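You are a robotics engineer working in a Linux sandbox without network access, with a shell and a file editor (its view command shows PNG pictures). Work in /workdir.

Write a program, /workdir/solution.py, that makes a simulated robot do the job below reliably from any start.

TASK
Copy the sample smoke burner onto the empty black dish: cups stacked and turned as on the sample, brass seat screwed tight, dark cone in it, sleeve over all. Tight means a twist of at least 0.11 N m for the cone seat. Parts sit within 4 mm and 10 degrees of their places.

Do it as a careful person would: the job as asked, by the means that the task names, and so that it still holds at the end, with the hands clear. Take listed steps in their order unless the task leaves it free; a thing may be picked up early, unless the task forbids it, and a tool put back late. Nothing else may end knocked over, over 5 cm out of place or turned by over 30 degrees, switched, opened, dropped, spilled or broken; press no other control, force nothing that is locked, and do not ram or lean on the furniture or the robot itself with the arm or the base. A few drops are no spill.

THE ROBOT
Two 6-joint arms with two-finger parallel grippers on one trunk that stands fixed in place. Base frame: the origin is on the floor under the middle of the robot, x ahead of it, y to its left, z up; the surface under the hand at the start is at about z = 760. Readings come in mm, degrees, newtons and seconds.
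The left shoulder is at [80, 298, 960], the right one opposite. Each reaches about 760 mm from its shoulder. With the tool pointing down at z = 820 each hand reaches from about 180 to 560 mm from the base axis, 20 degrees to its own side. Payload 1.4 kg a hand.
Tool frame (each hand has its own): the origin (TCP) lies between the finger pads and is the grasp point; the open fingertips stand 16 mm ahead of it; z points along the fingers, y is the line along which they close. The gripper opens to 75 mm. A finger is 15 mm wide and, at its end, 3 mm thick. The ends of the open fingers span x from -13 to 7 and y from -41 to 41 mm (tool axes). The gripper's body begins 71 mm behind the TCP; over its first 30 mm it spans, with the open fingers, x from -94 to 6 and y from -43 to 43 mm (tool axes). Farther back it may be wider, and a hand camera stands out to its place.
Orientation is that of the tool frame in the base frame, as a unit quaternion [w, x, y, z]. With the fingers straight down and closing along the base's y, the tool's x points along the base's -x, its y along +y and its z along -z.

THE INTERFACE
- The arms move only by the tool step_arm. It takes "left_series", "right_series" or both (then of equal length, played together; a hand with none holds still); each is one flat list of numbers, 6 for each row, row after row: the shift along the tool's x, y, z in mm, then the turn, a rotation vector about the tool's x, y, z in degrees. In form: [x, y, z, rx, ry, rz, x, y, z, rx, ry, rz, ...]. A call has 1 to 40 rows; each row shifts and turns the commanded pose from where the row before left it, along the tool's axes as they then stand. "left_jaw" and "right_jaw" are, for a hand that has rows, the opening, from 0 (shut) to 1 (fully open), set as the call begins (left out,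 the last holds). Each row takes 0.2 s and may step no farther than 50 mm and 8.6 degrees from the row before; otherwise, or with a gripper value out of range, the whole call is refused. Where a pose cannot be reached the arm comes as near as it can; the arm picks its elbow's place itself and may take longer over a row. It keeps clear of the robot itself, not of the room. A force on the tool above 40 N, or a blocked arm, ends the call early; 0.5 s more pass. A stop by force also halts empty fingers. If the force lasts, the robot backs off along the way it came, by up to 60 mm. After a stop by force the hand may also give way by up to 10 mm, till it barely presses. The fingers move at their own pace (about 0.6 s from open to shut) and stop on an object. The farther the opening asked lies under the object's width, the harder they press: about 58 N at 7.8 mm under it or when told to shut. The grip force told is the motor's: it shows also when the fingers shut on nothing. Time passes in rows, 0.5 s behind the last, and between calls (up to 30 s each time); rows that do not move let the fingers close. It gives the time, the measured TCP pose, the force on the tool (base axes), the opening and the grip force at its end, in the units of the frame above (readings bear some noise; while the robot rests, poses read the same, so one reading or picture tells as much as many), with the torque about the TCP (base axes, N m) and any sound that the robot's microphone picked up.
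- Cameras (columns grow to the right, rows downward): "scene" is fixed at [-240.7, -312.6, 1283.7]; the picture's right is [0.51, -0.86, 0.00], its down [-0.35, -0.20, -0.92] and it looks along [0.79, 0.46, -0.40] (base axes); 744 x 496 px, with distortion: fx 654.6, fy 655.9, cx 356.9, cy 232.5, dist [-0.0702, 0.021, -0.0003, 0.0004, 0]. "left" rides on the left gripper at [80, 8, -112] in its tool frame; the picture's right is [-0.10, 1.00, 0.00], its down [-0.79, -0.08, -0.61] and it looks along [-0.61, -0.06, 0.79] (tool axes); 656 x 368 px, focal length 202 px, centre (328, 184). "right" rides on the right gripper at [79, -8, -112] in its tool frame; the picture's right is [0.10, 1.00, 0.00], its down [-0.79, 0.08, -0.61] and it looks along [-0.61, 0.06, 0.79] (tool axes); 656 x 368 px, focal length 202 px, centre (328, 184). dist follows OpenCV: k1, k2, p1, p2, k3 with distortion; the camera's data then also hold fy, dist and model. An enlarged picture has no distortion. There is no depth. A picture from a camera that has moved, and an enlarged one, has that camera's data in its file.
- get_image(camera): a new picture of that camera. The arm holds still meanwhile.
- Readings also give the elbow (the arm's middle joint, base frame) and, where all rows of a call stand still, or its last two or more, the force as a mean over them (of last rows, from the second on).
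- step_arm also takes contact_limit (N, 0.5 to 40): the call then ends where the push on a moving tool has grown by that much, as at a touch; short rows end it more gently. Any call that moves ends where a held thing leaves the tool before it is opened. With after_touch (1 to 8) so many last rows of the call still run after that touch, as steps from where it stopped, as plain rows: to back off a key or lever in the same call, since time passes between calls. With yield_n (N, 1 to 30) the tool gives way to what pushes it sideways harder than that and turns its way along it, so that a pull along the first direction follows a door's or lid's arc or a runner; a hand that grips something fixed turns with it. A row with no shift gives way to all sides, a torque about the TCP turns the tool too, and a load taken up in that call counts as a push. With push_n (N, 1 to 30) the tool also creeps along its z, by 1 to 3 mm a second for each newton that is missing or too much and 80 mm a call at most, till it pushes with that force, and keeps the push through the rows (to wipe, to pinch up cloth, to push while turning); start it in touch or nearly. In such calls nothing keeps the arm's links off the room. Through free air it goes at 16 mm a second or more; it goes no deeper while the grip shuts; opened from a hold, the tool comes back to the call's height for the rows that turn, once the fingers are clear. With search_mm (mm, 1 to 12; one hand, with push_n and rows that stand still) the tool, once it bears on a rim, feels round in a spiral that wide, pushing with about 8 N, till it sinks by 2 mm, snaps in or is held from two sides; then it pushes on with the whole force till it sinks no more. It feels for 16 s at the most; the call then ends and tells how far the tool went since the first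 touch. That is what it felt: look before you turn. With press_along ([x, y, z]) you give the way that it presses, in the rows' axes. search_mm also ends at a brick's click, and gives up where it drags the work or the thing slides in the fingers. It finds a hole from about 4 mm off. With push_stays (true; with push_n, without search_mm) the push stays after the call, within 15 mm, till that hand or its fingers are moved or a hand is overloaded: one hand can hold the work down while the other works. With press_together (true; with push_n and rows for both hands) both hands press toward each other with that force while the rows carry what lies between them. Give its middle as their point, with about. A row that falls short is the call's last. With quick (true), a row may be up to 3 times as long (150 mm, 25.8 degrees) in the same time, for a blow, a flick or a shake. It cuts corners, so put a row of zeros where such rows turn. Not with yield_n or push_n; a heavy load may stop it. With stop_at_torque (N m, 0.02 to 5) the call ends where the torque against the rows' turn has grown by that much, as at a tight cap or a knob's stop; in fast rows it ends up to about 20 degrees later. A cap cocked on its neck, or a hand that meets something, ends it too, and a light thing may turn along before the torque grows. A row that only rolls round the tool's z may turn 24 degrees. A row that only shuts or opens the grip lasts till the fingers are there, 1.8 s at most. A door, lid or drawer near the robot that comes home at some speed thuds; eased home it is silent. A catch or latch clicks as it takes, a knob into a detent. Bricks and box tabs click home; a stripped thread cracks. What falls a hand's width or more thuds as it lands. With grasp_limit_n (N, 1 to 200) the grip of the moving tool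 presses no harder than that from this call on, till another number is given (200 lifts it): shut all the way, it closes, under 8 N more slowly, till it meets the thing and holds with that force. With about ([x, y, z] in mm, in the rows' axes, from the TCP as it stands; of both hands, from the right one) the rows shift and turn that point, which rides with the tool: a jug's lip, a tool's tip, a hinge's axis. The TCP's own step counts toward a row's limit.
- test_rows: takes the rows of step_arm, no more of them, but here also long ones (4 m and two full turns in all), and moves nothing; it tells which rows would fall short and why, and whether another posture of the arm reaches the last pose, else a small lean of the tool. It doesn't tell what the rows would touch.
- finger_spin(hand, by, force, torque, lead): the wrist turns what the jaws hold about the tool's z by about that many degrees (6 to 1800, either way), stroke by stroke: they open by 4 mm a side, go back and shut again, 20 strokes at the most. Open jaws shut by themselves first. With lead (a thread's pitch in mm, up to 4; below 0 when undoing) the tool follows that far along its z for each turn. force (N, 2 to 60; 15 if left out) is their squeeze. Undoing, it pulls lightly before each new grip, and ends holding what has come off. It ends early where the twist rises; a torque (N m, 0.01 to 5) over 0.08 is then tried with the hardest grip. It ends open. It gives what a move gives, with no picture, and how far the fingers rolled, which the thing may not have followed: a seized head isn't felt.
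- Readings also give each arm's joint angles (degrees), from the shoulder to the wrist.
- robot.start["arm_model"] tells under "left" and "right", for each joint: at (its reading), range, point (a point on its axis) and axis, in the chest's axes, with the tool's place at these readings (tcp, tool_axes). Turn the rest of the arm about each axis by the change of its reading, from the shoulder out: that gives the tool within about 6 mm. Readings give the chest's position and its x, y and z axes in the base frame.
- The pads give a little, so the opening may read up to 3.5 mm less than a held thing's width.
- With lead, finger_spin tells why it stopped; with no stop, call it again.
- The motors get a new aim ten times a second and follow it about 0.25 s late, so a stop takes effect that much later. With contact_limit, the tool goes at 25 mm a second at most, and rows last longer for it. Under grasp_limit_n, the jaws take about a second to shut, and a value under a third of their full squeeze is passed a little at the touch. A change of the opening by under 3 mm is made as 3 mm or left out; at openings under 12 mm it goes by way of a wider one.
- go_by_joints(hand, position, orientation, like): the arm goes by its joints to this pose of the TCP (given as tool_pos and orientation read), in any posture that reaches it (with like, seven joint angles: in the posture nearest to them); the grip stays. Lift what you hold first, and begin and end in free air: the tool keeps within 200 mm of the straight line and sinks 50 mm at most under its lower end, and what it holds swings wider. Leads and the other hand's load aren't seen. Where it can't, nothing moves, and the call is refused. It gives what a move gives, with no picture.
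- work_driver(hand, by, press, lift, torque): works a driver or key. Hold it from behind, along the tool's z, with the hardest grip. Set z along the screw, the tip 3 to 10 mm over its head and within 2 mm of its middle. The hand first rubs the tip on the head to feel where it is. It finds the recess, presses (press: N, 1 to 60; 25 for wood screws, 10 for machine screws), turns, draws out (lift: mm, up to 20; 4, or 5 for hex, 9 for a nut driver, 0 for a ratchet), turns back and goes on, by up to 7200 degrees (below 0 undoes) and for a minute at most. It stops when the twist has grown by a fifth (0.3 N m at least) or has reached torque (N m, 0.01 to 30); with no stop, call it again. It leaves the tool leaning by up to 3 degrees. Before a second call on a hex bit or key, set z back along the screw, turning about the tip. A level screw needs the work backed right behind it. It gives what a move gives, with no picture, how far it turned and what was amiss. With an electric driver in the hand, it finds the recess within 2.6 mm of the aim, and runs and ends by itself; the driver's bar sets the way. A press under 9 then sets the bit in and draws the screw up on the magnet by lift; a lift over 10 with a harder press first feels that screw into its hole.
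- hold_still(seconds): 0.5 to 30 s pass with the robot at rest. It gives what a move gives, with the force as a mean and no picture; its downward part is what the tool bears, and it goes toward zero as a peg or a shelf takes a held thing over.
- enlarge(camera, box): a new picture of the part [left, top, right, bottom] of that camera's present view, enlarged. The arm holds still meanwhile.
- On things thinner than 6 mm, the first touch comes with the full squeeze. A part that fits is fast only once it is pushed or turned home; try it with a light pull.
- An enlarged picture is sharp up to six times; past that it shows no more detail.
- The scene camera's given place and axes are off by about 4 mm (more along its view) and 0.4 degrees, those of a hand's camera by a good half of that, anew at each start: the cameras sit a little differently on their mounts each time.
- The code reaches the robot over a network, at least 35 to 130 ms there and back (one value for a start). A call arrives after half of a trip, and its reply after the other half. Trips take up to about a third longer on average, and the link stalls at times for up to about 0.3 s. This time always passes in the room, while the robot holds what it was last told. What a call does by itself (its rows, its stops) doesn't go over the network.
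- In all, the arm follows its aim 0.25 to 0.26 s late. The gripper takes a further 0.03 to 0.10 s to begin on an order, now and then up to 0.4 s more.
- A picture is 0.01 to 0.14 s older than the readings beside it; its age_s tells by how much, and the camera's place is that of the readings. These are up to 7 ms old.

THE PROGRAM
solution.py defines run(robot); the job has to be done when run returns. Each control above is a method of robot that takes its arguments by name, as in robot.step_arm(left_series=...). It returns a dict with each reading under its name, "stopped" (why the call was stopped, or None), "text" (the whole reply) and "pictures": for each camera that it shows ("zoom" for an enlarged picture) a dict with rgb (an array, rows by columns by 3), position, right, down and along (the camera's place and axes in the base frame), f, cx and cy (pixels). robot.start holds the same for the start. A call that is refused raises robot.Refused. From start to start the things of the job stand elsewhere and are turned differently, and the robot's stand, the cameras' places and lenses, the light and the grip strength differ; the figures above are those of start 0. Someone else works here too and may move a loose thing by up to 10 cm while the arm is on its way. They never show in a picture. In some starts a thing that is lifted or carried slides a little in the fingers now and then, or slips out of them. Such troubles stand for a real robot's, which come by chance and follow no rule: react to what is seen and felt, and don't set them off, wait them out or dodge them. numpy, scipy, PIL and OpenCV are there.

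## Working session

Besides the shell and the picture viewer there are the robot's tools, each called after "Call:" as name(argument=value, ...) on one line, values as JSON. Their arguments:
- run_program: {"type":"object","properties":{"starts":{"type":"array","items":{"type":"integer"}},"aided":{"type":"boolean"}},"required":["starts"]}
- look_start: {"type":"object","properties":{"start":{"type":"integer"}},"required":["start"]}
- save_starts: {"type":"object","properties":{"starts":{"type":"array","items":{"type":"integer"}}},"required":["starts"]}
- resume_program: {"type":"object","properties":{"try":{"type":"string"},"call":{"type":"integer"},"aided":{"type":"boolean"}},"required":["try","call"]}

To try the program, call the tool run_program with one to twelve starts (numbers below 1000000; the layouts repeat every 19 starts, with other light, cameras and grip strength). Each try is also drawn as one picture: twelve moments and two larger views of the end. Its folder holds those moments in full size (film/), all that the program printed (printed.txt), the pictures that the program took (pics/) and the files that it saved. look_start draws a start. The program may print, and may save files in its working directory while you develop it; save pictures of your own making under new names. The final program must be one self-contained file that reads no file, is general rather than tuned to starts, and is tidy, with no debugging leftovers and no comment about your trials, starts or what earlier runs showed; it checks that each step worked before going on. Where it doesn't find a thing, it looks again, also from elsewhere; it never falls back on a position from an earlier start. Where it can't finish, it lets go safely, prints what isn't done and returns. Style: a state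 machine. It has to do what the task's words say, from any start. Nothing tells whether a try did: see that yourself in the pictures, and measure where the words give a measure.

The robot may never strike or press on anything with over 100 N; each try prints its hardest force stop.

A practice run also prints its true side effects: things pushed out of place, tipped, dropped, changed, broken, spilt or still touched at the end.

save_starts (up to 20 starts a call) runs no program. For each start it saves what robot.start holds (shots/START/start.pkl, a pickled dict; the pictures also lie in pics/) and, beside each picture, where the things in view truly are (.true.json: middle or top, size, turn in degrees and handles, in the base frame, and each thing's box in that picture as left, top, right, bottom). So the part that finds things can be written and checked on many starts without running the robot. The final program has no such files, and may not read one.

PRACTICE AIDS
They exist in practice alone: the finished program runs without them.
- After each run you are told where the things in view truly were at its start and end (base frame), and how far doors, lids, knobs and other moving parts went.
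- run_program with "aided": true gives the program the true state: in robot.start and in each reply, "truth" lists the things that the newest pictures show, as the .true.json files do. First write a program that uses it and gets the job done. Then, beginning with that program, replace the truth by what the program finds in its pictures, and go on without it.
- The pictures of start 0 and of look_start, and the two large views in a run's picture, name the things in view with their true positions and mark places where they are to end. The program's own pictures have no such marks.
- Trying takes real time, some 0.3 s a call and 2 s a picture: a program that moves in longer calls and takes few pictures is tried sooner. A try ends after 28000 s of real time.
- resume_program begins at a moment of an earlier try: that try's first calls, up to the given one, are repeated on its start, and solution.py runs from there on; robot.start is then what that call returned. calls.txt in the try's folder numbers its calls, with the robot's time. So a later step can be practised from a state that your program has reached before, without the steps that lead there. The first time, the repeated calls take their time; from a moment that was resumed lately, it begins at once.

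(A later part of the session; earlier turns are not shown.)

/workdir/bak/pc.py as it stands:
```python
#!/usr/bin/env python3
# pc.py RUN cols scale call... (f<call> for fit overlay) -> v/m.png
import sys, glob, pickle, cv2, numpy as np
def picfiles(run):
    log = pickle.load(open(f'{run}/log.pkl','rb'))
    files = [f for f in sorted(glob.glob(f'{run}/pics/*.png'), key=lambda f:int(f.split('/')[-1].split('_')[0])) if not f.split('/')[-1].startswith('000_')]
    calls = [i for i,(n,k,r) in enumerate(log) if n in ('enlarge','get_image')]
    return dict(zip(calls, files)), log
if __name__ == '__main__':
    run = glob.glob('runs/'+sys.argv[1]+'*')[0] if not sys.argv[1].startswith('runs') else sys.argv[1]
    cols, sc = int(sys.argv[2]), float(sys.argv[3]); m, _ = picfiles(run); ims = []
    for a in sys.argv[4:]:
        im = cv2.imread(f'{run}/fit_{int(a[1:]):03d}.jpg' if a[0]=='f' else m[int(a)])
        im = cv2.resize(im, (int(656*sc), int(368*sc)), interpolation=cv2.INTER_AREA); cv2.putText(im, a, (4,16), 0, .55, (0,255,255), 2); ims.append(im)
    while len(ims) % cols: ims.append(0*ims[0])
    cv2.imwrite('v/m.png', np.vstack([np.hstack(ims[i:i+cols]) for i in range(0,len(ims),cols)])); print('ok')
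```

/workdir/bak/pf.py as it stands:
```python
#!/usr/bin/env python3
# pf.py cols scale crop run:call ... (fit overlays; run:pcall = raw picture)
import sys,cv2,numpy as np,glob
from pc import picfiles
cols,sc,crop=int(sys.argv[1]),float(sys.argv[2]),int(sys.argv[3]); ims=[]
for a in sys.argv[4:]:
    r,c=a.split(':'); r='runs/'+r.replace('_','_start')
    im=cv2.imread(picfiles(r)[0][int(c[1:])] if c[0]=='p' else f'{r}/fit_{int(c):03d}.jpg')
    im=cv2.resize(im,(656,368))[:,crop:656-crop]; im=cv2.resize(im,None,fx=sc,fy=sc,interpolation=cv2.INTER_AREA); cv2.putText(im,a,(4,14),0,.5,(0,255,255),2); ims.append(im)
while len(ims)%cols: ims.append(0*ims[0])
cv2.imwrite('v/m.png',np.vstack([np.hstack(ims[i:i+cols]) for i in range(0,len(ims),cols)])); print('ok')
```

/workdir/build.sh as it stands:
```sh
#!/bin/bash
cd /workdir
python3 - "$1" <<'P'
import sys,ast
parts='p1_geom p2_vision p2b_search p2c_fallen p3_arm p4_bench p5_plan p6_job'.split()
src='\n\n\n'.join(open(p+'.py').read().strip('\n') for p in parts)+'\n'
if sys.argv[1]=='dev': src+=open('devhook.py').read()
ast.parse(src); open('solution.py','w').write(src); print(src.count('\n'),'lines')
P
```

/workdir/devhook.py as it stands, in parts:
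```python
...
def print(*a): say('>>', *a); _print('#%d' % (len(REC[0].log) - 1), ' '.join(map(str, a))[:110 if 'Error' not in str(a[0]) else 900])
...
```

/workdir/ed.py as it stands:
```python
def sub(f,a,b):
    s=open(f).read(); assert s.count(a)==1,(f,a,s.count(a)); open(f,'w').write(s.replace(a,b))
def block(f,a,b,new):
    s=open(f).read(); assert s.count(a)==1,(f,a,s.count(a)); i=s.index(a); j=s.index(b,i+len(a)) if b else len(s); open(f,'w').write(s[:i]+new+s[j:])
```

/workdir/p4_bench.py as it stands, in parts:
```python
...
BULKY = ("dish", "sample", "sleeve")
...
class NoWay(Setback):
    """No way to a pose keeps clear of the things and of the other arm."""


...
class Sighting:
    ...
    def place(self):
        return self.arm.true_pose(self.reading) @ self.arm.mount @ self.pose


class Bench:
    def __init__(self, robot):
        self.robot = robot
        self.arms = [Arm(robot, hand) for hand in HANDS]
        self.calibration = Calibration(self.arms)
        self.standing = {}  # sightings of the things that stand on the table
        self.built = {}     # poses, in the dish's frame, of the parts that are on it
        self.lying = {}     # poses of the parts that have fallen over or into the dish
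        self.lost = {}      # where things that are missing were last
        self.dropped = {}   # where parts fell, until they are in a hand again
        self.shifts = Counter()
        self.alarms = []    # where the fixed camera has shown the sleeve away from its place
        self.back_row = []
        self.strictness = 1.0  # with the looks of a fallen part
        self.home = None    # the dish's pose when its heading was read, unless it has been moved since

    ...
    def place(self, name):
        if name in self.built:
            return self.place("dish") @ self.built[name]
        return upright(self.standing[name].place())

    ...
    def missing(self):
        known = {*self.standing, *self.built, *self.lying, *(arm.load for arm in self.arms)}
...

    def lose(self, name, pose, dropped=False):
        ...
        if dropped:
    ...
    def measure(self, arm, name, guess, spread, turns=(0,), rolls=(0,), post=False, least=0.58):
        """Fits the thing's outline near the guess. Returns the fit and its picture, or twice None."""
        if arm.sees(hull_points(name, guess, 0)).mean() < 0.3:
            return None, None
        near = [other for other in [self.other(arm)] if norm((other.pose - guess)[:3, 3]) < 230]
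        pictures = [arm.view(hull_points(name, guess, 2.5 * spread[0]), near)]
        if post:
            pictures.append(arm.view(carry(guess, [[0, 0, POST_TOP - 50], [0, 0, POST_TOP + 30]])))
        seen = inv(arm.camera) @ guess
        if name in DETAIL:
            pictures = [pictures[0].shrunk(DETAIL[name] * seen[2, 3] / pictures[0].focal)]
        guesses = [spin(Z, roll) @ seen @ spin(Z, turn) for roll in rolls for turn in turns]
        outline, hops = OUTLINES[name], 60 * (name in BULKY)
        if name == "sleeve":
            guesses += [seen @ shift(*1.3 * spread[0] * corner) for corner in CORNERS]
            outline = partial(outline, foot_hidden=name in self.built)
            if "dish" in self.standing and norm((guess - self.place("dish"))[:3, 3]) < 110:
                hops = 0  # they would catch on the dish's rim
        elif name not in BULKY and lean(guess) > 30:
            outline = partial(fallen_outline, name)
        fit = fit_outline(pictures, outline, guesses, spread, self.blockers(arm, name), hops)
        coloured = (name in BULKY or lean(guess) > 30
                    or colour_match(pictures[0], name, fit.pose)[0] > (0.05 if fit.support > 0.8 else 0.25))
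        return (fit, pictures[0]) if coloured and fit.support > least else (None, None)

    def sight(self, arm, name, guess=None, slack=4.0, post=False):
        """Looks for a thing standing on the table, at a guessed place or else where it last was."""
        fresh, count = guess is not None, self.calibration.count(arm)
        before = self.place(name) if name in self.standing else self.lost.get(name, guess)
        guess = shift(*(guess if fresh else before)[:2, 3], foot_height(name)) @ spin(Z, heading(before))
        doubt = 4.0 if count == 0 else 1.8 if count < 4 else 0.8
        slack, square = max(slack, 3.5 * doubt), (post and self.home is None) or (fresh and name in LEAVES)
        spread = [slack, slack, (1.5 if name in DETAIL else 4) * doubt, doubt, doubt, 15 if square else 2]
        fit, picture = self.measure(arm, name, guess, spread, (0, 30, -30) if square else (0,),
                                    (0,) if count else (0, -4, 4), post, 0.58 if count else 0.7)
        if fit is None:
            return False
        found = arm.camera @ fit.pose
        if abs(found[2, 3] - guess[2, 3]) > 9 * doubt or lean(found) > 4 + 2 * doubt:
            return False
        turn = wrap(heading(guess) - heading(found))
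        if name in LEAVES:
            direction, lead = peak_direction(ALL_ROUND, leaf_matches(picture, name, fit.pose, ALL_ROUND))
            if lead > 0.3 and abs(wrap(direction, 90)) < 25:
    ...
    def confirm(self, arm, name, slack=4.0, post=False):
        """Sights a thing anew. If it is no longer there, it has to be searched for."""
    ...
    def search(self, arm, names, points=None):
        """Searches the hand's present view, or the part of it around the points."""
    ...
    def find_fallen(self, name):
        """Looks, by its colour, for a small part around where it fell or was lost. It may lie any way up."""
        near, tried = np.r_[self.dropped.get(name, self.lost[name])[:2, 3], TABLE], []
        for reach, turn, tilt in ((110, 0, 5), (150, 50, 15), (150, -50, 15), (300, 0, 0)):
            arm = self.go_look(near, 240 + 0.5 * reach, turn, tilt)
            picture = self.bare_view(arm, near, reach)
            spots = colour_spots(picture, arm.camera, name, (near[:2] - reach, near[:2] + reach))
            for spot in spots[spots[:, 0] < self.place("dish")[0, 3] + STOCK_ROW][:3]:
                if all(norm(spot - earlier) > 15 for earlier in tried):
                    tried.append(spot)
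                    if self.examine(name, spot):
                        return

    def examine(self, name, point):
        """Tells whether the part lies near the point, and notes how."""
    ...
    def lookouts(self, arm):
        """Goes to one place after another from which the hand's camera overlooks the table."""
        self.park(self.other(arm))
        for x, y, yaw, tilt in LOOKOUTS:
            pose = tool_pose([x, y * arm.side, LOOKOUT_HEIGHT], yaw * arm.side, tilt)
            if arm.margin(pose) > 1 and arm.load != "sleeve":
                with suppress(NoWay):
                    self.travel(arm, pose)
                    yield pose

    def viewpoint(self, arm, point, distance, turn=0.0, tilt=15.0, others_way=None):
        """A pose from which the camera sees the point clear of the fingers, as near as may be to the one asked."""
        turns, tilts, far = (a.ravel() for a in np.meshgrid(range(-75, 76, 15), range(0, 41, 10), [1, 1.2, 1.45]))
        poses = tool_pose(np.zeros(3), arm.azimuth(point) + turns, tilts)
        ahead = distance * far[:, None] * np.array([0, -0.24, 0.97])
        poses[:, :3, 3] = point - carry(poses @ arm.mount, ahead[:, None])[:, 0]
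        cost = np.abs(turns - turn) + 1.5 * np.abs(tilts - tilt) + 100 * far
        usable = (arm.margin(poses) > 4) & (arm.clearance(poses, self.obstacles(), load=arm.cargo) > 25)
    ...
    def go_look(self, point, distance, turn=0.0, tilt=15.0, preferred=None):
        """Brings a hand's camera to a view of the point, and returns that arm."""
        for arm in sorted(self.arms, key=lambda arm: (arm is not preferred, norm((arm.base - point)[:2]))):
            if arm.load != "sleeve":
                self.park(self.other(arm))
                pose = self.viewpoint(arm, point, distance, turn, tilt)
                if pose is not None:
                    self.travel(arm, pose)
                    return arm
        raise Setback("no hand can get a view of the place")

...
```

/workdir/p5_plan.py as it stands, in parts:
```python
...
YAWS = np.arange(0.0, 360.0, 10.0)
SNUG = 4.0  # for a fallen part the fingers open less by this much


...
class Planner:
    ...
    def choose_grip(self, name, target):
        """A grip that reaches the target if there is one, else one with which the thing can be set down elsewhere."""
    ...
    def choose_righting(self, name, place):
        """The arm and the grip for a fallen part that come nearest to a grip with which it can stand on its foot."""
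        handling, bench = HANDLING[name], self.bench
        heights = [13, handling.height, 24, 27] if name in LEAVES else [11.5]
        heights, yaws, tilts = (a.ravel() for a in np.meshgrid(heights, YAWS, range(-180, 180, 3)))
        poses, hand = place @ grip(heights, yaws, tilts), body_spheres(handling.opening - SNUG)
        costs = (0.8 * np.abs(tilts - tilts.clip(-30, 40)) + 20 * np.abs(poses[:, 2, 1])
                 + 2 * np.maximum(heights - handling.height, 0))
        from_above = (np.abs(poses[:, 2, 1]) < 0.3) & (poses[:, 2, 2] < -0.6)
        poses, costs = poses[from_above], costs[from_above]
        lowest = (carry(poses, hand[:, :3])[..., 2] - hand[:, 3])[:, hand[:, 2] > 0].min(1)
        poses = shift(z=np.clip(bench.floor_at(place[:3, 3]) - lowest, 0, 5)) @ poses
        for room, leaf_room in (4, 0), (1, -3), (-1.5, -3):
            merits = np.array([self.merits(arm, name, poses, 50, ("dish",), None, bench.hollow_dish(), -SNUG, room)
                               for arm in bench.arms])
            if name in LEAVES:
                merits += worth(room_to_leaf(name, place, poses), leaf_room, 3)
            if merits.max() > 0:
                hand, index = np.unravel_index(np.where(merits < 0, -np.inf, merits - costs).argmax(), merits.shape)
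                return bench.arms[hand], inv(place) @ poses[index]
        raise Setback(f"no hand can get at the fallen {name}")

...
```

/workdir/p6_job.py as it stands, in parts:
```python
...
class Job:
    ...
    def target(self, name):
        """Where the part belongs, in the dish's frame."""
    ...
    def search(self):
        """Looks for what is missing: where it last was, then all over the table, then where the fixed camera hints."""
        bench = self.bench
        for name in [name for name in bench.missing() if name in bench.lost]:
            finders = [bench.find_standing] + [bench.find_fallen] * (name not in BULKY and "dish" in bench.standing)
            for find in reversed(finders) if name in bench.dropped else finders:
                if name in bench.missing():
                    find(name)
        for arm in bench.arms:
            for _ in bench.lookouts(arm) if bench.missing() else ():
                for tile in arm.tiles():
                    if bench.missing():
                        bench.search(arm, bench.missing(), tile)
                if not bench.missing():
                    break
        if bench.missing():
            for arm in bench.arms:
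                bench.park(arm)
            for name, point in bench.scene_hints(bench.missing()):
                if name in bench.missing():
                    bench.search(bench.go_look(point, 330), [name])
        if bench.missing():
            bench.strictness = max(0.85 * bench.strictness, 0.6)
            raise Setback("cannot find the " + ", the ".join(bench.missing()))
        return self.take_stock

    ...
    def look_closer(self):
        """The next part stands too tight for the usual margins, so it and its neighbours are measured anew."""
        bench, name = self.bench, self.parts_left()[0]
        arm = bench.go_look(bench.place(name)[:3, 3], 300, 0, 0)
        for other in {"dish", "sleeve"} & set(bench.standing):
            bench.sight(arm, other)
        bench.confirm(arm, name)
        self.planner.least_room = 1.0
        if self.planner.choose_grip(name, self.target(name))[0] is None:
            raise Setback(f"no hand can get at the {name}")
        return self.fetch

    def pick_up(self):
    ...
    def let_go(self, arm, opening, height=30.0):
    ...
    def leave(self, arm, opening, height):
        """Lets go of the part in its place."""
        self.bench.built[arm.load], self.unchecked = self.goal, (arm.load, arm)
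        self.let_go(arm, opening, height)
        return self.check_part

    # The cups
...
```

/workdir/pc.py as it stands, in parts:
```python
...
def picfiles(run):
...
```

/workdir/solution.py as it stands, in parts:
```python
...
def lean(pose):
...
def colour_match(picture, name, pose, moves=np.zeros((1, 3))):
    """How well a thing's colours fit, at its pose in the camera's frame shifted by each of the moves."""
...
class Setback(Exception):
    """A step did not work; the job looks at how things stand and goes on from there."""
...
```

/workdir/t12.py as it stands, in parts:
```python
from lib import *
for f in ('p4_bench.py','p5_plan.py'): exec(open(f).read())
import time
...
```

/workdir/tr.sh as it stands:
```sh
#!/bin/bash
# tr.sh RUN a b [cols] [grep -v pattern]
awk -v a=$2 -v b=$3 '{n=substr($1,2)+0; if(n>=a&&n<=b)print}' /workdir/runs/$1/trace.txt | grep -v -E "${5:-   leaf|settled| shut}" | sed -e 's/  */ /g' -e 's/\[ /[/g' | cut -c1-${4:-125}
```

```bash
cd /workdir && cat > /tmp/e.py <<'E'
from ed import *
sub('p4_bench.py','''        coloured = (name in BULKY or lean(guess) > 30
                    or colour_match(pictures[0], name, fit.pose)[0] > (0.05 if fit.support > 0.8 else 0.25))
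        return (fit, pictures[0]) if coloured and fit.support > least else (None, None)
''','''        by_shape = name in BULKY or lean(guess) > 30 or (fit.support > 0.88 and name not in self.missing())
        known = by_shape or colour_match(pictures[0], name, fit.pose)[0] > (0.05 if fit.support > 0.8 else 0.25)
        return (fit, pictures[0]) if known and fit.support > least else (None, None)
''')
sub('p4_bench.py','''        fit, picture = self.measure(arm, name, guess, spread, (0, 30, -30) if square else (0,),
                                    (0,) if count else (0, -4, 4), post, 0.58 if count else 0.7)
''','''        least = 0.7 if count == 0 else max(0.58, 0.72 * self.strictness * (fresh and name not in BULKY))
        fit, picture = self.measure(arm, name, guess, spread, (0, 30, -30) if square else (0,),
                                    (0,) if count else (0, -4, 4), post, least)
''')
sub('p4_bench.py','''        self.strictness = 1.0  # with the looks of a fallen part
''','''        self.strictness = 1.0  # with the looks of a part that is searched for
''')
sub('p4_bench.py','''        raise Setback("no hand can get a view of the place")''','''        raise NoWay("no hand can get a view of the place")''')
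sub('p4_bench.py','''    """No way to a pose keeps clear of the things and of the other arm."""''','''    """No way to a pose or a view keeps clear of the things and of the other arm."""''')
sub('p4_bench.py','''                    if self.examine(name, spot):
                        return
''','''                    with suppress(NoWay):
                        if self.examine(name, spot):
                            return
''')
sub('p6_job.py','''                if name in bench.missing():
                    find(name)
''','''                with suppress(NoWay):
                    if name in bench.missing():
                        find(name)
''')
sub('p6_job.py','''                if name in bench.missing():
                    bench.search(bench.go_look(point, 330), [name])
''','''                with suppress(NoWay):
                    if name in bench.missing():
                        bench.search(bench.go_look(point, 330), [name])
''')
sub('p6_job.py','''        arm = bench.go_look(bench.place(name)[:3, 3], 300, 0, 0)
        for other in {"dish", "sleeve"} & set(bench.standing):
            bench.sight(arm, other)
        bench.confirm(arm, name)
        self.planner.least_room = 1.0
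        if self.planner.choose_grip(name, self.target(name))[0] is None:
            raise Setback(f"no hand can get at the {name}")
        return self.fetch
''','''        with suppress(NoWay):
            arm = bench.go_look(bench.place(name)[:3, 3], 300, 0, 0)
            for other in {"dish", "sleeve"} & set(bench.standing):
                bench.sight(arm, other)
            bench.confirm(arm, name)
            self.planner.least_room = max(self.planner.least_room - 3, -1.5)
            if self.planner.choose_grip(name, self.target(name))[0] is not None:
                return self.fetch
        bench.lose(name, bench.place(name))
        raise Setback(f"no hand can get at the {name}")
''')
E
python3 /tmp/e.py && ./build.sh && python3 lint.py && awk 'length>120{print FILENAME": "FNR": "length}' solution.py; ./build.sh dev; grep -n "least_room" p5_plan.py p6_job.py
```

```text
2378 lines
unused ['__init__']
undefined set()
blank3 [] [15]
2469 lines
p5_plan.py:69:        self.least_room = 4.0
p5_plan.py:71:    def merits(self, arm, name, poses, rise, but, load=None, more=(), wider=6.0, least_room=None):
p5_plan.py:78:        least_room = self.least_room if least_room is None else least_room
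p5_plan.py:79:        return 25 + worth(joint_margin(joints).min(0), 3, 15) + worth(room, least_room, 18) - awkward
p6_job.py:227:            self.planner.least_room = max(self.planner.least_room - 3, -1.5)
```

```bash
cd /workdir && cat > /tmp/e.py <<'E'
from ed import *
sub('p5_plan.py','''SNUG = 4.0  # for a fallen part the fingers open less by this much
''','''ROOM = 4.0  # that the hand usually keeps to other things
SNUG = 4.0  # for a fallen part the fingers open less by this much
''')
sub('p5_plan.py','''        self.least_room = 4.0
''','''        self.least_room = ROOM
''')
sub('p5_plan.py','''for room, leaf_room in (4, 0), (1, -3), (-1.5, -3):''','''for room, leaf_room in (ROOM, 0), (1, -3), (-1.5, -3):''')
sub('p6_job.py','''        self.let_go(arm, opening, height)
        return self.check_part
''','''        self.planner.least_room = ROOM
        self.let_go(arm, opening, height)
        return self.check_part
''')
E
python3 /tmp/e.py && ./build.sh dev
```

```text
2471 lines
```

Call:
run_program(starts=[44,51,52,53,54,55,56,57,58,59,60,61])

```text
start 44: the program ran to its end; ended at 769 s after 557 calls; force stops 0; side effects: none; picture: runs/027_start44/film.png
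truly, at the start (base frame, mm): burner dish middle [428.0, -79.0, 809.0], turned -88.0 degrees; large leaf cup middle [303.0, -76.0, 772.0], turned -114.0 degrees; medium leaf cup middle [294.0, 95.0, 772.0], turned -137.0 degrees; small leaf cup middle [280.0, -169.0, 772.0], turned 78.0 degrees; backflow cone middle [264.0, -2.0, 776.0], turned 80.0 degrees; wind sleeve middle [401.0, -252.0, 830.0], turned -28.0 degrees; cone seat middle [314.0, 2.0, 769.0], turned -116.0 degrees; sample burner middle [418.0, 108.0, 846.0], turned -93.0 degrees; reject bowl middle [605.0, -100.0, 794.0], turned 90.0 degrees; broken cone middle [599.0, -91.0, 781.0], turned 140.0 degrees; broken cone middle [609.0, -110.0, 779.0], turned 90.0 degrees; incense cone middle [584.0, -248.0, 783.0], turned -30.0 degrees; incense cone middle [582.0, -268.0, 783.0], turned -70.0 degrees; tub lid middle [610.0, -280.0, 817.0], turned 85.0 degrees; incense cone middle [580.0, -287.0, 783.0], turned -110.0 degrees; incense cone middle [579.0, -306.0, 783.0], turned -150.0 degrees
truly, at the end (base frame, mm): burner dish middle [429.0, -79.0, 809.0], turned -88.0 degrees; large leaf cup middle [430.0, -99.0, 790.0], turned -88.0 degrees; medium leaf cup middle [413.0, -79.0, 814.0], turned 180.0 degrees; small leaf cup middle [429.0, -65.0, 838.0], turned 91.0 degrees; backflow cone middle [430.0, -79.0, 880.0], turned 41.0 degrees; wind sleeve middle [427.0, -79.0, 838.0], turned 1.0 degrees; cone seat middle [429.0, -79.0, 859.0], turned -114.0 degrees; sample burner middle [418.0, 108.0, 846.0], turned -93.0 degrees; incense cone middle [579.0, -306.0, 783.0], turned -150.0 degrees; incense cone middle [580.0, -287.0, 783.0], turned -110.0 degrees; tub lid middle [610.0, -280.0, 817.0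], turned 85.0 degrees; incense cone middle [582.0, -268.0, 783.0], turned -70.0 degrees; incense cone middle [598.0, -308.0, 783.0], turned 50.0 degrees; incense cone middle [584.0, -248.0, 783.0], turned -30.0 degrees; incense cone middle [600.0, -289.0, 783.0], turned 90.0 degrees; incense cone middle [601.0, -269.0, 783.0], turned 130.0 degrees
truly, parts that move: ink pad lid turns from 0 (shut) to 170 (open) degrees: -0 at the start, -0 to -0 on the way, -0 at the end
#483 twist on the seat (N m): 0.06 0.10 0.14 0.14 0.19 0.18
#557 the burner is built

start 51: the program ran to its end; ended at 380 s after 318 calls; force stops 0; side effects: none; picture: runs/027_start51/film.png
truly, at the start (base frame, mm): burner dish middle [450.0, 48.0, 809.0], turned -90.0 degrees; large leaf cup middle [305.0, -5.0, 772.0], turned -168.0 degrees; medium leaf cup middle [315.0, 190.0, 772.0], turned -144.0 degrees; small leaf cup middle [413.0, -269.0, 772.0], turned -92.0 degrees; backflow cone middle [307.0, 77.0, 776.0], turned 31.0 degrees; wind sleeve middle [454.0, -113.0, 830.0], turned 93.0 degrees; cone seat middle [308.0, -134.0, 769.0], turned -9.0 degrees; sample burner middle [475.0, 201.0, 846.0], turned -88.0 degrees; incense cone middle [584.0, -148.0, 783.0], turned -30.0 degrees; reject bowl middle [605.0, 0.0, 794.0], turned 90.0 degrees; incense cone middle [582.0, -168.0, 783.0], turned -70.0 degrees; broken cone middle [599.0, 9.0, 781.0], turned 140.0 degrees; tub lid middle [610.0, -180.0, 817.0], turned 85.0 degrees; incense cone middle [580.0, -187.0, 783.0], turned -110.0 degrees; broken cone middle [609.0, -10.0, 779.0], turned 90.0 degrees; incense cone middle [579.0, -206.0, 783.0], turned -150.0 degrees
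truly, at the end (base frame, mm): burner dish middle [450.0, 48.0, 809.0], turned -90.0 degrees; large leaf cup middle [450.0, 28.0, 790.0], turned -90.0 degrees; medium leaf cup middle [433.0, 48.0, 814.0], turned 180.0 degrees; small leaf cup middle [450.0, 63.0, 838.0], turned 90.0 degrees; backflow cone middle [307.0, 77.0, 776.0], turned 31.0 degrees; wind sleeve middle [386.0, -172.0, 830.0], turned 93.0 degrees; cone seat middle [308.0, -134.0, 769.0], turned -9.0 degrees; sample burner middle [475.0, 201.0, 846.0], turned -88.0 degrees; incense cone middle [579.0, -206.0, 783.0], turned -150.0 degrees; incense cone middle [580.0, -187.0, 783.0], turned -110.0 degrees; incense cone middle [632.0, -432.0, 782.0], turned 30.0 degrees; incense cone middle [598.0, -208.0, 783.0], turned 50.0 degrees; incense cone middle [635.0, -453.0, 778.0], turned -112.0 degrees; tub lid middle [610.0, -180.0, 817.0], turned 85.0 degrees; incense cone middle [582.0, -168.0, 783.0], turned -70.0 degrees; incense cone middle [600.0, -189.0, 783.0], turned 90.0 degrees
truly, parts that move: ink pad lid turns from 0 (shut) to 170 (open) degrees: -0 at the start, -0 to -0 on the way, -0 at the end
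#84 read_dish: the sleeve has been moved
#270 look_closer: no hand can get at the seat
#281 look_closer: no hand can get at the seat
#292 look_closer: no hand can get at the seat
#303 look_closer: no hand can get at the seat
#314 look_closer: no hand can get at the seat
#318 not done: the seat is not in its place; the cone is not in its place; the sleeve is not in its place; the seat

start 52: the program ran to its end; ended at 818 s after 548 calls; force stops 0; side effects: none; picture: runs/027_start52/film.png
truly, at the start (base frame, mm): burner dish middle [378.0, -53.0, 809.0], turned -94.0 degrees; large leaf cup middle [245.0, 57.0, 772.0], turned -15.0 degrees; medium leaf cup middle [299.0, 142.0, 772.0], turned -109.0 degrees; small leaf cup middle [259.0, -21.0, 772.0], turned -41.0 degrees; backflow cone middle [388.0, -179.0, 776.0], turned -131.0 degrees; wind sleeve middle [408.0, -332.0, 830.0], turned -174.0 degrees; cone seat middle [259.0, -139.0, 769.0], turned 120.0 degrees; sample burner middle [420.0, 122.0, 846.0], turned -97.0 degrees; incense cone middle [534.0, -248.0, 783.0], turned -30.0 degrees; tub lid middle [560.0, -280.0, 817.0], turned 85.0 degrees; incense cone middle [532.0, -268.0, 783.0], turned -70.0 degrees; reject bowl middle [555.0, -100.0, 794.0], turned 90.0 degrees; incense cone middle [530.0, -287.0, 783.0], turned -110.0 degrees; broken cone middle [549.0, -91.0, 781.0], turned 140.0 degrees; incense cone middle [529.0, -306.0, 783.0], turned -150.0 degrees; incense cone middle [553.0, -250.0, 783.0], turned 170.0 degrees
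truly, at the end (base frame, mm): burner dish middle [381.0, -53.0, 809.0], turned -94.0 degrees; large leaf cup middle [380.0, -72.0, 790.0], turned -95.0 degrees; medium leaf cup middle [364.0, -52.0, 814.0], turned 176.0 degrees; small leaf cup middle [382.0, -39.0, 838.0], turned 85.0 degrees; backflow cone middle [381.0, -52.0, 880.0], turned -114.0 degrees; wind sleeve middle [380.0, -53.0, 838.0], turned -144.0 degrees; cone seat middle [381.0, -53.0, 859.0], turned 103.0 degrees; incense cone middle [529.0, -306.0, 783.0], turned -150.0 degrees; incense cone middle [530.0, -287.0, 783.0], turned -110.0 degrees; tub lid middle [560.0, -280.0, 817.0], turned 85.0 degrees; sample burner middle [420.0, 122.0, 846.0], turned -97.0 degrees; incense cone middle [532.0, -268.0, 783.0], turned -70.0 degrees; incense cone middle [548.0, -308.0, 783.0], turned 50.0 degrees; incense cone middle [550.0, -289.0, 783.0], turned 90.0 degrees; incense cone middle [534.0, -248.0, 783.0], turned -30.0 degrees; packed tub middle [560.0, -280.0, 789.0], turned 85.0 degrees
truly, parts that move: ink pad lid turns from 0 (shut) to 170 (open) degrees: -0 at the start, -0 to -0 on the way, -0 at the end
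#450 twist on the seat (N m): 0.07 0.15 0.12 0.17 0.21
#548 the burner is built

start 53: the program ran to its end; ended at 912 s after 953 calls; force stops 0; side effects: none; picture: runs/027_start53/film.png
truly, at the start (base frame, mm): burner dish middle [485.0, -25.0, 809.0], turned -99.0 degrees; large leaf cup middle [346.0, -9.0, 772.0], turned 77.0 degrees; medium leaf cup middle [360.0, 206.0, 772.0], turned -133.0 degrees; small leaf cup middle [428.0, 131.0, 772.0], turned 30.0 degrees; backflow cone middle [354.0, -228.0, 776.0], turned 170.0 degrees; wind sleeve middle [484.0, -238.0, 830.0], turned -102.0 degrees; cone seat middle [347.0, -83.0, 769.0], turned -157.0 degrees; incense cone middle [634.0, -198.0, 783.0], turned -30.0 degrees; incense cone middle [632.0, -218.0, 783.0], turned -70.0 degrees; incense cone middle [630.0, -237.0, 783.0], turned -110.0 degrees; tub lid middle [660.0, -230.0, 817.0], turned 85.0 degrees; incense cone middle [629.0, -256.0, 783.0], turned -150.0 degrees; incense cone middle [653.0, -200.0, 783.0], turned 170.0 degrees; reject bowl middle [655.0, -50.0, 794.0], turned 90.0 degrees; packed tub middle [660.0, -230.0, 789.0], turned 85.0 degrees; broken cone middle [649.0, -41.0, 781.0], turned 140.0 degrees
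truly, at the end (base frame, mm): burner dish middle [485.0, -25.0, 809.0], turned -99.0 degrees; large leaf cup middle [483.0, -45.0, 790.0], turned -96.0 degrees; medium leaf cup middle [468.0, -22.0, 814.0], turned 171.0 degrees; small leaf cup middle [487.0, -11.0, 838.0], turned 83.0 degrees; backflow cone middle [354.0, -228.0, 776.0], turned 170.0 degrees; wind sleeve middle [484.0, -238.0, 830.0], turned -102.0 degrees; cone seat middle [452.0, -32.0, 822.0], turned -135.0 degrees; sample burner middle [550.0, 168.0, 846.0], turned -98.0 degrees; incense cone middle [629.0, -256.0, 783.0], turned -150.0 degrees; incense cone middle [630.0, -237.0, 783.0], turned -110.0 degrees
truly, parts that move: ink pad lid turns from 0 (shut) to 170 (open) degrees: -0 at the start, -0 to -0 on the way, -0 at the end
#246 start_seat: the right arm stopped early (stopped in row 12 (right hand): the held thing left the tool; the com
#263 check_part: the seat is not on the dish
#397 search: cannot find the seat
#536 search: cannot find the seat
#673 search: cannot find the seat
#812 search: cannot find the seat
#950 search: cannot find the seat
#953 not done: the seat is not in its place; the cone is not in its place; the sleeve is not in its place; the seat

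start 54: the program ran to its end; ended at 843 s after 607 calls; force stops 0; side effects: none; picture: runs/027_start54/film.png
truly, at the start (base frame, mm): burner dish middle [400.0, -52.0, 809.0], turned -90.0 degrees; large leaf cup middle [226.0, -125.0, 772.0], turned -88.0 degrees; medium leaf cup middle [280.0, 118.0, 772.0], turned -126.0 degrees; small leaf cup middle [277.0, -42.0, 772.0], turned -90.0 degrees; backflow cone middle [266.0, 21.0, 776.0], turned -143.0 degrees; wind sleeve middle [330.0, -201.0, 830.0], turned -89.0 degrees; cone seat middle [356.0, -297.0, 769.0], turned -83.0 degrees; sample burner middle [414.0, 106.0, 846.0], turned -86.0 degrees; incense cone middle [534.0, -248.0, 783.0], turned -30.0 degrees; tub lid middle [560.0, -280.0, 817.0], turned 85.0 degrees; incense cone middle [532.0, -268.0, 783.0], turned -70.0 degrees; incense cone middle [530.0, -287.0, 783.0], turned -110.0 degrees; incense cone middle [529.0, -306.0, 783.0], turned -150.0 degrees; reject bowl middle [555.0, -100.0, 794.0], turned 90.0 degrees; incense cone middle [553.0, -250.0, 783.0], turned 170.0 degrees; incense cone middle [551.0, -269.0, 783.0], turned 130.0 degrees
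truly, at the end (base frame, mm): burner dish middle [396.0, -54.0, 809.0], turned -95.0 degrees; large leaf cup middle [395.0, -74.0, 790.0], turned -95.0 degrees; medium leaf cup middle [380.0, -53.0, 814.0], turned 174.0 degrees; small leaf cup middle [398.0, -41.0, 838.0], turned 84.0 degrees; backflow cone middle [397.0, -55.0, 880.0], turned -168.0 degrees; wind sleeve middle [395.0, -55.0, 838.0], turned -56.0 degrees; cone seat middle [396.0, -54.0, 859.0], turned -163.0 degrees; incense cone middle [529.0, -306.0, 783.0], turned -150.0 degrees; incense cone middle [530.0, -287.0, 783.0], turned -110.0 degrees; tub lid middle [560.0, -280.0, 817.0], turned 85.0 degrees; incense cone middle [532.0, -268.0, 783.0], turned -70.0 degrees; incense cone middle [548.0, -308.0, 783.0], turned 50.0 degrees; incense cone middle [550.0, -289.0, 783.0], turned 90.0 degrees; incense cone middle [534.0, -248.0, 783.0], turned -30.0 degrees; sample burner middle [414.0, 106.0, 846.0], turned -86.0 degrees; packed tub middle [560.0, -280.0, 789.0], turned 85.0 degrees
truly, parts that move: ink pad lid turns from 0 (shut) to 170 (open) degrees: -0 at the start, -0 to -0 on the way, -0 at the end
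#251 start_seat: the seat does not go onto the stud
#504 twist on the seat (N m): 0.07 0.11 0.10 0.14 0.13 0.15 0.16 0.22 0.21
#513 fetch: the cone is not where it was
#607 the burner is built

start 55: the program ran to its end; ended at 839 s after 561 calls; force stops 0; side effects: none; picture: runs/027_start55/film.png
truly, at the start (base frame, mm): burner dish middle [430.0, 43.0, 809.0], turned -86.0 degrees; large leaf cup middle [300.0, -46.0, 772.0], turned -74.0 degrees; medium leaf cup middle [337.0, 225.0, 772.0], turned 33.0 degrees; small leaf cup middle [289.0, 84.0, 772.0], turned -96.0 degrees; backflow cone middle [457.0, -63.0, 776.0], turned 53.0 degrees; wind sleeve middle [458.0, -194.0, 830.0], turned -178.0 degrees; cone seat middle [345.0, -243.0, 769.0], turned -146.0 degrees; sample burner middle [458.0, 216.0, 846.0], turned -92.0 degrees; broken cone middle [599.0, 9.0, 781.0], turned 140.0 degrees; reject bowl middle [605.0, 0.0, 794.0], turned 90.0 degrees; broken cone middle [609.0, -10.0, 779.0], turned 90.0 degrees; incense cone middle [632.0, -433.0, 782.0], turned 30.0 degrees; incense cone middle [634.0, -453.0, 778.0], turned -112.0 degrees
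truly, at the end (base frame, mm): burner dish middle [432.0, 43.0, 809.0], turned -87.0 degrees; large leaf cup middle [432.0, 23.0, 790.0], turned -87.0 degrees; medium leaf cup middle [414.0, 42.0, 814.0], turned -178.0 degrees; small leaf cup middle [431.0, 57.0, 838.0], turned 92.0 degrees; backflow cone middle [431.0, 44.0, 880.0], turned 71.0 degrees; wind sleeve middle [430.0, 43.0, 838.0], turned -139.0 degrees; cone seat middle [432.0, 43.0, 859.0], turned -98.0 degrees; sample burner middle [458.0, 216.0, 846.0], turned -92.0 degrees; incense cone middle [578.0, -206.0, 783.0], turned -150.0 degrees; incense cone middle [580.0, -187.0, 783.0], turned -110.0 degrees; incense cone middle [632.0, -433.0, 782.0], turned 30.0 degrees; incense cone middle [598.0, -208.0, 783.0], turned 50.0 degrees; tub lid middle [610.0, -180.0, 817.0], turned 85.0 degrees; incense cone middle [634.0, -453.0, 778.0], turned -112.0 degrees; incense cone middle [582.0, -168.0, 783.0], turned -70.0 degrees; incense cone middle [599.0, -189.0, 783.0], turned 90.0 degrees
truly, parts that move: ink pad lid turns from 0 (shut) to 170 (open) degrees: -0 at the start, -0 to -0 on the way, -0 at the end
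#471 twist on the seat (N m): 0.10 0.14 0.14 0.15 0.15 0.14 0.19 0.21
#561 the burner is built

start 56: the program ran to its end; ended at 824 s after 587 calls; force stops 0; side effects: none; picture: runs/027_start56/film.png
truly, at the start (base frame, mm): burner dish middle [435.0, 86.0, 809.0], turned -100.0 degrees; large leaf cup middle [309.0, -125.0, 772.0], turned 118.0 degrees; medium leaf cup middle [264.0, 195.0, 772.0], turned 37.0 degrees; small leaf cup middle [323.0, 30.0, 772.0], turned 86.0 degrees; backflow cone middle [291.0, 330.0, 776.0], turned -151.0 degrees; wind sleeve middle [453.0, -157.0, 830.0], turned -159.0 degrees; cone seat middle [353.0, -34.0, 769.0], turned -179.0 degrees; incense cone middle [578.0, -156.0, 783.0], turned -150.0 degrees; sample burner middle [454.0, 274.0, 846.0], turned -96.0 degrees; incense cone middle [580.0, -137.0, 783.0], turned -110.0 degrees; incense cone middle [598.0, -158.0, 783.0], turned 50.0 degrees; incense cone middle [632.0, -383.0, 782.0], turned 30.0 degrees; tub lid middle [610.0, -130.0, 817.0], turned 85.0 degrees; incense cone middle [599.0, -139.0, 783.0], turned 90.0 degrees; incense cone middle [582.0, -118.0, 783.0], turned -70.0 degrees; incense cone middle [617.0, -160.0, 783.0], turned -110.0 degrees
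truly, at the end (base frame, mm): burner dish middle [433.0, 87.0, 809.0], turned -100.0 degrees; large leaf cup middle [430.0, 68.0, 790.0], turned -100.0 degrees; medium leaf cup middle [417.0, 90.0, 814.0], turned 169.0 degrees; small leaf cup middle [436.0, 101.0, 838.0], turned 79.0 degrees; backflow cone middle [433.0, 87.0, 880.0], turned 118.0 degrees; wind sleeve middle [432.0, 86.0, 838.0], turned -139.0 degrees; cone seat middle [433.0, 87.0, 859.0], turned -142.0 degrees; sample burner middle [454.0, 274.0, 846.0], turned -96.0 degrees; incense cone middle [632.0, -383.0, 782.0], turned 30.0 degrees; incense cone middle [634.0, -403.0, 778.0], turned -112.0 degrees; incense cone middle [639.0, -423.0, 776.0], turned 80.0 degrees; incense cone middle [639.0, -444.0, 778.0], turned -111.0 degrees; incense cone middle [650.0, -384.0, 782.0], turned -28.0 degrees; incense cone middle [578.0, -156.0, 783.0], turned -150.0 degrees; incense cone middle [644.0, -464.0, 776.0], turned -44.0 degrees
truly, parts that move: ink pad lid turns from 0 (shut) to 170 (open) degrees: -0 at the start, -0 to -0 on the way, -0 at the end
#483 twist on the seat (N m): 0.04 0.15 0.15 0.11 0.16 0.14 0.15 0.17 0.23
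#587 the burner is built

start 57: the program ran to its end; ended at 812 s after 562 calls; force stops 0; side effects: none; picture: runs/027_start57/film.png
truly, at the start (base frame, mm): burner dish middle [485.0, 90.0, 809.0], turned -92.0 degrees; large leaf cup middle [371.0, 37.0, 772.0], turned -99.0 degrees; medium leaf cup middle [354.0, 214.0, 772.0], turned 179.0 degrees; small leaf cup middle [359.0, 115.0, 772.0], turned -174.0 degrees; backflow cone middle [357.0, 298.0, 776.0], turned -98.0 degrees; wind sleeve middle [510.0, -60.0, 830.0], turned 90.0 degrees; cone seat middle [369.0, -39.0, 769.0], turned -44.0 degrees; sample burner middle [482.0, 266.0, 846.0], turned -103.0 degrees; incense cone middle [628.0, -156.0, 783.0], turned -150.0 degrees; incense cone middle [630.0, -137.0, 783.0], turned -110.0 degrees; incense cone middle [648.0, -158.0, 783.0], turned 50.0 degrees; incense cone middle [632.0, -118.0, 783.0], turned -70.0 degrees; incense cone middle [682.0, -383.0, 782.0], turned 30.0 degrees; incense cone middle [649.0, -139.0, 783.0], turned 90.0 degrees; tub lid middle [660.0, -130.0, 817.0], turned 85.0 degrees; incense cone middle [667.0, -160.0, 783.0], turned -110.0 degrees
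truly, at the end (base frame, mm): burner dish middle [487.0, 93.0, 809.0], turned -93.0 degrees; large leaf cup middle [485.0, 73.0, 790.0], turned -94.0 degrees; medium leaf cup middle [469.0, 93.0, 814.0], turned 179.0 degrees; small leaf cup middle [487.0, 107.0, 838.0], turned 86.0 degrees; backflow cone middle [487.0, 93.0, 880.0], turned -121.0 degrees; wind sleeve middle [485.0, 93.0, 838.0], turned 99.0 degrees; cone seat middle [487.0, 93.0, 859.0], turned 11.0 degrees; sample burner middle [482.0, 266.0, 846.0], turned -103.0 degrees
truly, parts that move: ink pad lid turns from 0 (shut) to 170 (open) degrees: -0 at the start, -0 to -0 on the way, -0 at the end
#459 twist on the seat (N m): 0.05 0.08 0.09 0.12 0.14 0.15 0.15 0.18 0.19
#562 the burner is built

start 58: the program ran to its end; ended at 922 s after 676 calls; force stops 0; side effects: none; picture: runs/027_start58/film.png
truly, at the start (base frame, mm): burner dish middle [528.0, 47.0, 809.0], turned -89.0 degrees; large leaf cup middle [408.0, -172.0, 772.0], turned 129.0 degrees; medium leaf cup middle [386.0, 264.0, 772.0], turned 92.0 degrees; small leaf cup middle [440.0, 164.0, 772.0], turned 68.0 degrees; backflow cone middle [417.0, 99.0, 776.0], turned -29.0 degrees; wind sleeve middle [544.0, -126.0, 830.0], turned 98.0 degrees; cone seat middle [413.0, -86.0, 769.0], turned 23.0 degrees; sample burner middle [571.0, 218.0, 846.0], turned -86.0 degrees
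truly, at the end (base frame, mm): burner dish middle [529.0, 47.0, 809.0], turned -91.0 degrees; large leaf cup middle [529.0, 27.0, 790.0], turned -91.0 degrees; medium leaf cup middle [511.0, 47.0, 814.0], turned 180.0 degrees; small leaf cup middle [529.0, 61.0, 838.0], turned 88.0 degrees; backflow cone middle [529.0, 46.0, 880.0], turned -30.0 degrees; wind sleeve middle [527.0, 46.0, 838.0], turned 120.0 degrees; cone seat middle [529.0, 47.0, 859.0], turned 59.0 degrees; sample burner middle [571.0, 218.0, 846.0], turned -86.0 degrees
truly, parts that move: ink pad lid turns from 0 (shut) to 170 (open) degrees: -0 at the start, -0 to -0 on the way, -0 at the end
#569 twist on the seat (N m): 0.07 0.09 0.09 0.07 0.11 0.18 0.24
#676 the burner is built

start 59: the program ran to its end; ended at 842 s after 583 calls; force stops 0; side effects: none; picture: runs/027_start59/film.png
truly, at the start (base frame, mm): burner dish middle [438.0, -63.0, 809.0], turned -84.0 degrees; large leaf cup middle [352.0, -227.0, 772.0], turned -99.0 degrees; medium leaf cup middle [334.0, 76.0, 772.0], turned 136.0 degrees; small leaf cup middle [355.0, -383.0, 772.0], turned -109.0 degrees; backflow cone middle [400.0, 78.0, 776.0], turned 88.0 degrees; wind sleeve middle [465.0, -307.0, 830.0], turned 95.0 degrees; cone seat middle [475.0, -191.0, 769.0], turned -161.0 degrees; sample burner middle [496.0, 131.0, 846.0], turned -94.0 degrees; reject bowl middle [605.0, -100.0, 794.0], turned 90.0 degrees; incense cone middle [584.0, -248.0, 783.0], turned -30.0 degrees; broken cone middle [599.0, -91.0, 781.0], turned 140.0 degrees; incense cone middle [582.0, -268.0, 783.0], turned -70.0 degrees; tub lid middle [610.0, -280.0, 817.0], turned 85.0 degrees; broken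 cone middle [609.0, -110.0, 779.0], turned 90.0 degrees; incense cone middle [580.0, -287.0, 783.0], turned -110.0 degrees; incense cone middle [579.0, -306.0, 783.0], turned -150.0 degrees
truly, at the end (base frame, mm): burner dish middle [440.0, -60.0, 809.0], turned -88.0 degrees; large leaf cup middle [440.0, -80.0, 790.0], turned -88.0 degrees; medium leaf cup middle [423.0, -61.0, 814.0], turned -176.0 degrees; small leaf cup middle [440.0, -46.0, 838.0], turned 91.0 degrees; backflow cone middle [439.0, -61.0, 880.0], turned 67.0 degrees; wind sleeve middle [441.0, -59.0, 838.0], turned 122.0 degrees; cone seat middle [440.0, -60.0, 859.0], turned -71.0 degrees; incense cone middle [579.0, -306.0, 783.0], turned -150.0 degrees; incense cone middle [580.0, -287.0, 783.0], turned -110.0 degrees; sample burner middle [496.0, 131.0, 846.0], turned -94.0 degrees; tub lid middle [610.0, -280.0, 817.0], turned 85.0 degrees; incense cone middle [582.0, -268.0, 783.0], turned -70.0 degrees; incense cone middle [598.0, -308.0, 783.0], turned 50.0 degrees; incense cone middle [584.0, -248.0, 783.0], turned -30.0 degrees; incense cone middle [600.0, -289.0, 783.0], turned 90.0 degrees; incense cone middle [601.0, -269.0, 783.0], turned 130.0 degrees
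truly, parts that move: ink pad lid turns from 0 (shut) to 170 (open) degrees: -0 at the start, -0 to -0 on the way, -0 at the end
#470 twist on the seat (N m): 0.04 0.09 0.12 0.14 0.22 0.15 0.21 0.25
#478 fetch: the cone is not where it was
#583 the burner is built

start 60: the program ran to its end; ended at 884 s after 607 calls; force stops 0; side effects: none; picture: runs/027_start60/film.png
truly, at the start (base frame, mm): burner dish middle [493.0, -22.0, 809.0], turned -84.0 degrees; large leaf cup middle [377.0, -210.0, 772.0], turned 2.0 degrees; medium leaf cup middle [415.0, 181.0, 772.0], turned -85.0 degrees; small leaf cup middle [371.0, 75.0, 772.0], turned 139.0 degrees; backflow cone middle [384.0, -30.0, 776.0], turned 142.0 degrees; wind sleeve middle [520.0, -244.0, 830.0], turned 0.0 degrees; cone seat middle [380.0, -110.0, 769.0], turned -34.0 degrees
truly, at the end (base frame, mm): burner dish middle [495.0, -21.0, 809.0], turned -84.0 degrees; large leaf cup middle [498.0, -41.0, 790.0], turned -84.0 degrees; medium leaf cup middle [479.0, -23.0, 814.0], turned -174.0 degrees; small leaf cup middle [494.0, -8.0, 838.0], turned 96.0 degrees; backflow cone middle [496.0, -22.0, 880.0], turned 125.0 degrees; wind sleeve middle [494.0, -22.0, 838.0], turned 1.0 degrees; cone seat middle [495.0, -21.0, 859.0], turned -11.0 degrees; sample burner middle [527.0, 152.0, 846.0], turned -89.0 degrees; incense cone middle [629.0, -256.0, 783.0], turned -150.0 degrees; incense cone middle [630.0, -237.0, 783.0], turned -110.0 degrees
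truly, parts that move: ink pad lid turns from 0 (shut) to 170 (open) degrees: -0 at the start, -0 to -0 on the way, -0 at the end
#515 twist on the seat (N m): 0.10 0.13 0.13 0.14 0.19 0.18
#607 the burner is built

start 61: the program ran to its end; ended at 1080 s after 780 calls; force stops 0; side effects: none; picture: runs/027_start61/film.png
truly, at the start (base frame, mm): burner dish middle [500.0, -2.0, 809.0], turned -90.0 degrees; large leaf cup middle [383.0, -143.0, 772.0], turned -47.0 degrees; medium leaf cup middle [365.0, 167.0, 772.0], turned 12.0 degrees; small leaf cup middle [383.0, 30.0, 772.0], turned -39.0 degrees; backflow cone middle [362.0, 91.0, 776.0], turned -145.0 degrees; wind sleeve middle [502.0, -186.0, 830.0], turned 88.0 degrees; cone seat middle [381.0, -37.0, 769.0], turned -105.0 degrees; sample burner middle [508.0, 170.0, 846.0], turned -89.0 degrees
truly, at the end (base frame, mm): burner dish middle [501.0, -3.0, 809.0], turned -89.0 degrees; large leaf cup middle [502.0, -23.0, 790.0], turned -89.0 degrees; medium leaf cup middle [485.0, -3.0, 814.0], turned -180.0 degrees; small leaf cup middle [502.0, 11.0, 838.0], turned 90.0 degrees; backflow cone middle [501.0, -2.0, 880.0], turned -144.0 degrees; wind sleeve middle [500.0, -3.0, 838.0], turned 109.0 degrees; cone seat middle [501.0, -3.0, 859.0], turned -98.0 degrees; sample burner middle [508.0, 170.0, 846.0], turned -89.0 degrees; incense cone middle [628.0, -256.0, 783.0], turned -150.0 degrees; incense cone middle [630.0, -237.0, 783.0], turned -110.0 degrees
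truly, parts that move: ink pad lid turns from 0 (shut) to 170 (open) degrees: -0 at the start, -0 to -0 on the way, -0 at the end
#150 set_aside: the left arm stopped early (stopped in row 7 (left hand): the held thing left the tool; the command
#250 stack_cup: cannot see how the pink cup is held
#694 twist on the seat (N m): 0.01 0.05 0.08 0.07 0.12 0.11 0.13 0.15 0.22 0.18
#780 the burner is built
```

```bash
cd /workdir && ./tr.sh 027_start53 238 300 130 '   leaf|settled| shut|scene|inspect|dish OK' | head -50; ./tr.sh 027_start61 240 252 140; python3 -c "
from pc import picfiles
print([c for c in picfiles('runs/027_start53')[0] if 246<c<300]); print([c for c in picfiles('runs/027_start51')[0] if 255<c<272])"
```

```text
#244 r seat OK sup 0.80 n76 col 0.98 d [0.0 -0.1 -0.3 -0.0] at [341.7 -81.0 781.6] h 0 lean 0.4 held
#244 == start_seat t 283
#246 !! [] stopped in row 12 (right hand): the held thing left the tool; the commanded pose is now the measured one
#246 >> start_seat: the right arm stopped early (stopped in row 12 (right hand): the held thing left the tool; the commanded pose 
#246 == recover t 287
#249 == check_part t 290
#251 r seat NO sup 0.28 n110 col 0.03 d [-5.3 -4.4 -7.2 -0.0] at [478.1 -25.9 847.1] h -9 lean 3.2 
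#255 r seat NO sup 0.16 n111 col 0.03 d [-7.2 -0.6 -3.4 0.0] at [477.6 -21.9 852.2] h -9 lean 2.7 
#259 r seat NO sup 0.34 n111 col 0.03 d [-0.8 -2.2 -3.3 -0.0] at [485.5 -23.7 852.3] h -9 lean 2.1 
#263 r seat NO sup 0.21 n111 col 0.06 d [-0.1 2.4 -0.4 -0.0] at [485.7 -20.0 855.3] h -9 lean 1.2 
#263 >> check_part: the seat is not on the dish
#263 == recover t 302
#265 == search t 305
#276 view 0.00
#276 examine seat [433.4 25.6 770.0] False [485.4 -22.4 855.6] lean 0 
#281 view 0.00
#281 examine seat [545.4 -172.4 770.0] False [485.4 -22.4 855.6] lean 0 
#285 view 0.12
#285 examine seat [465.4 -172.4 770.0] False [485.4 -22.4 855.6] lean 0 
#292 r seat NO sup 0.05 n2 col 0.32 d [0.0 0.0 0.0 -0.0] at [485.4 -22.4 760.0] h -9 lean 0.0 
#293 cand seat [(508, 242), (200, 416)]
#294 r seat NO sup 0.34 n109 col 0.46 d [0.0 1.2 -0.1 -0.0] at [508.2 243.1 759.9] h -9 lean 0.1 
#295 r seat NO sup 0.29 n112 col 0.87 d [4.0 -12.9 -2.5 -0.0] at [201.8 402.6 757.5] h -9 lean 0.4 
#298 r seat NO sup 0.40 n14 col 0.00 d [9.9 -23.5 -0.2 0.0] at [491.3 -47.2 759.8] h -9 lean 0.0 
#299 cand seat [(194, 338), (176, 360)]
#300 r seat NO sup 0.32 n110 col 0.86 d [-7.9 7.0 2.0 -0.0] at [187.4 346.2 762.0] h -9 lean 0.4 
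#244 l pink cup OK sup 1.00 n52 col 0.49 d [0.0 -0.5 -0.2 -0.2] at [369.6 40.6 779.7] h -39 lean 0.9 held
#244 == stack_cup t 286
#245 scene []
#247 scene []
#248 l pink cup NO sup 0.85 n52 col 0.01 d [-1.2 -0.1 -1.1 -0.9] at [500.1 -0.9 868.3] h 90 lean 5.0 held
#249 l pink cup NO sup 0.44 n52 col 0.01 d [-1.5 1.6 0.6 -1.7] at [499.0 -1.6 869.7] h 89 lean 1.1 held
#250 l pink cup NO sup 0.40 n52 col 0.01 d [-0.0 -0.0 0.1 0.0] at [500.6 -0.1 869.2] h 91 lean 1.2 held
#250 >> stack_cup: cannot see how the pink cup is held
#250 == recover t 294
[250, 251, 253, 254, 255, 257, 258, 259, 261, 262, 263, 267, 268, 269, 271, 272, 273, 276, 278, 280, 281, 282, 284, 285, 287, 289, 291, 292, 293, 294, 295, 297, 298, 299]
[263, 264, 266, 268, 269, 270]
```

```bash
cd /workdir && python3 pf.py 3 0.75 0 027_53:p250 027_53:p254 027_53:p258 027_53:p262 027_53:p269 027_51:p268 027_61:248 027_61:249 026_42:221
```

```text
ok
```

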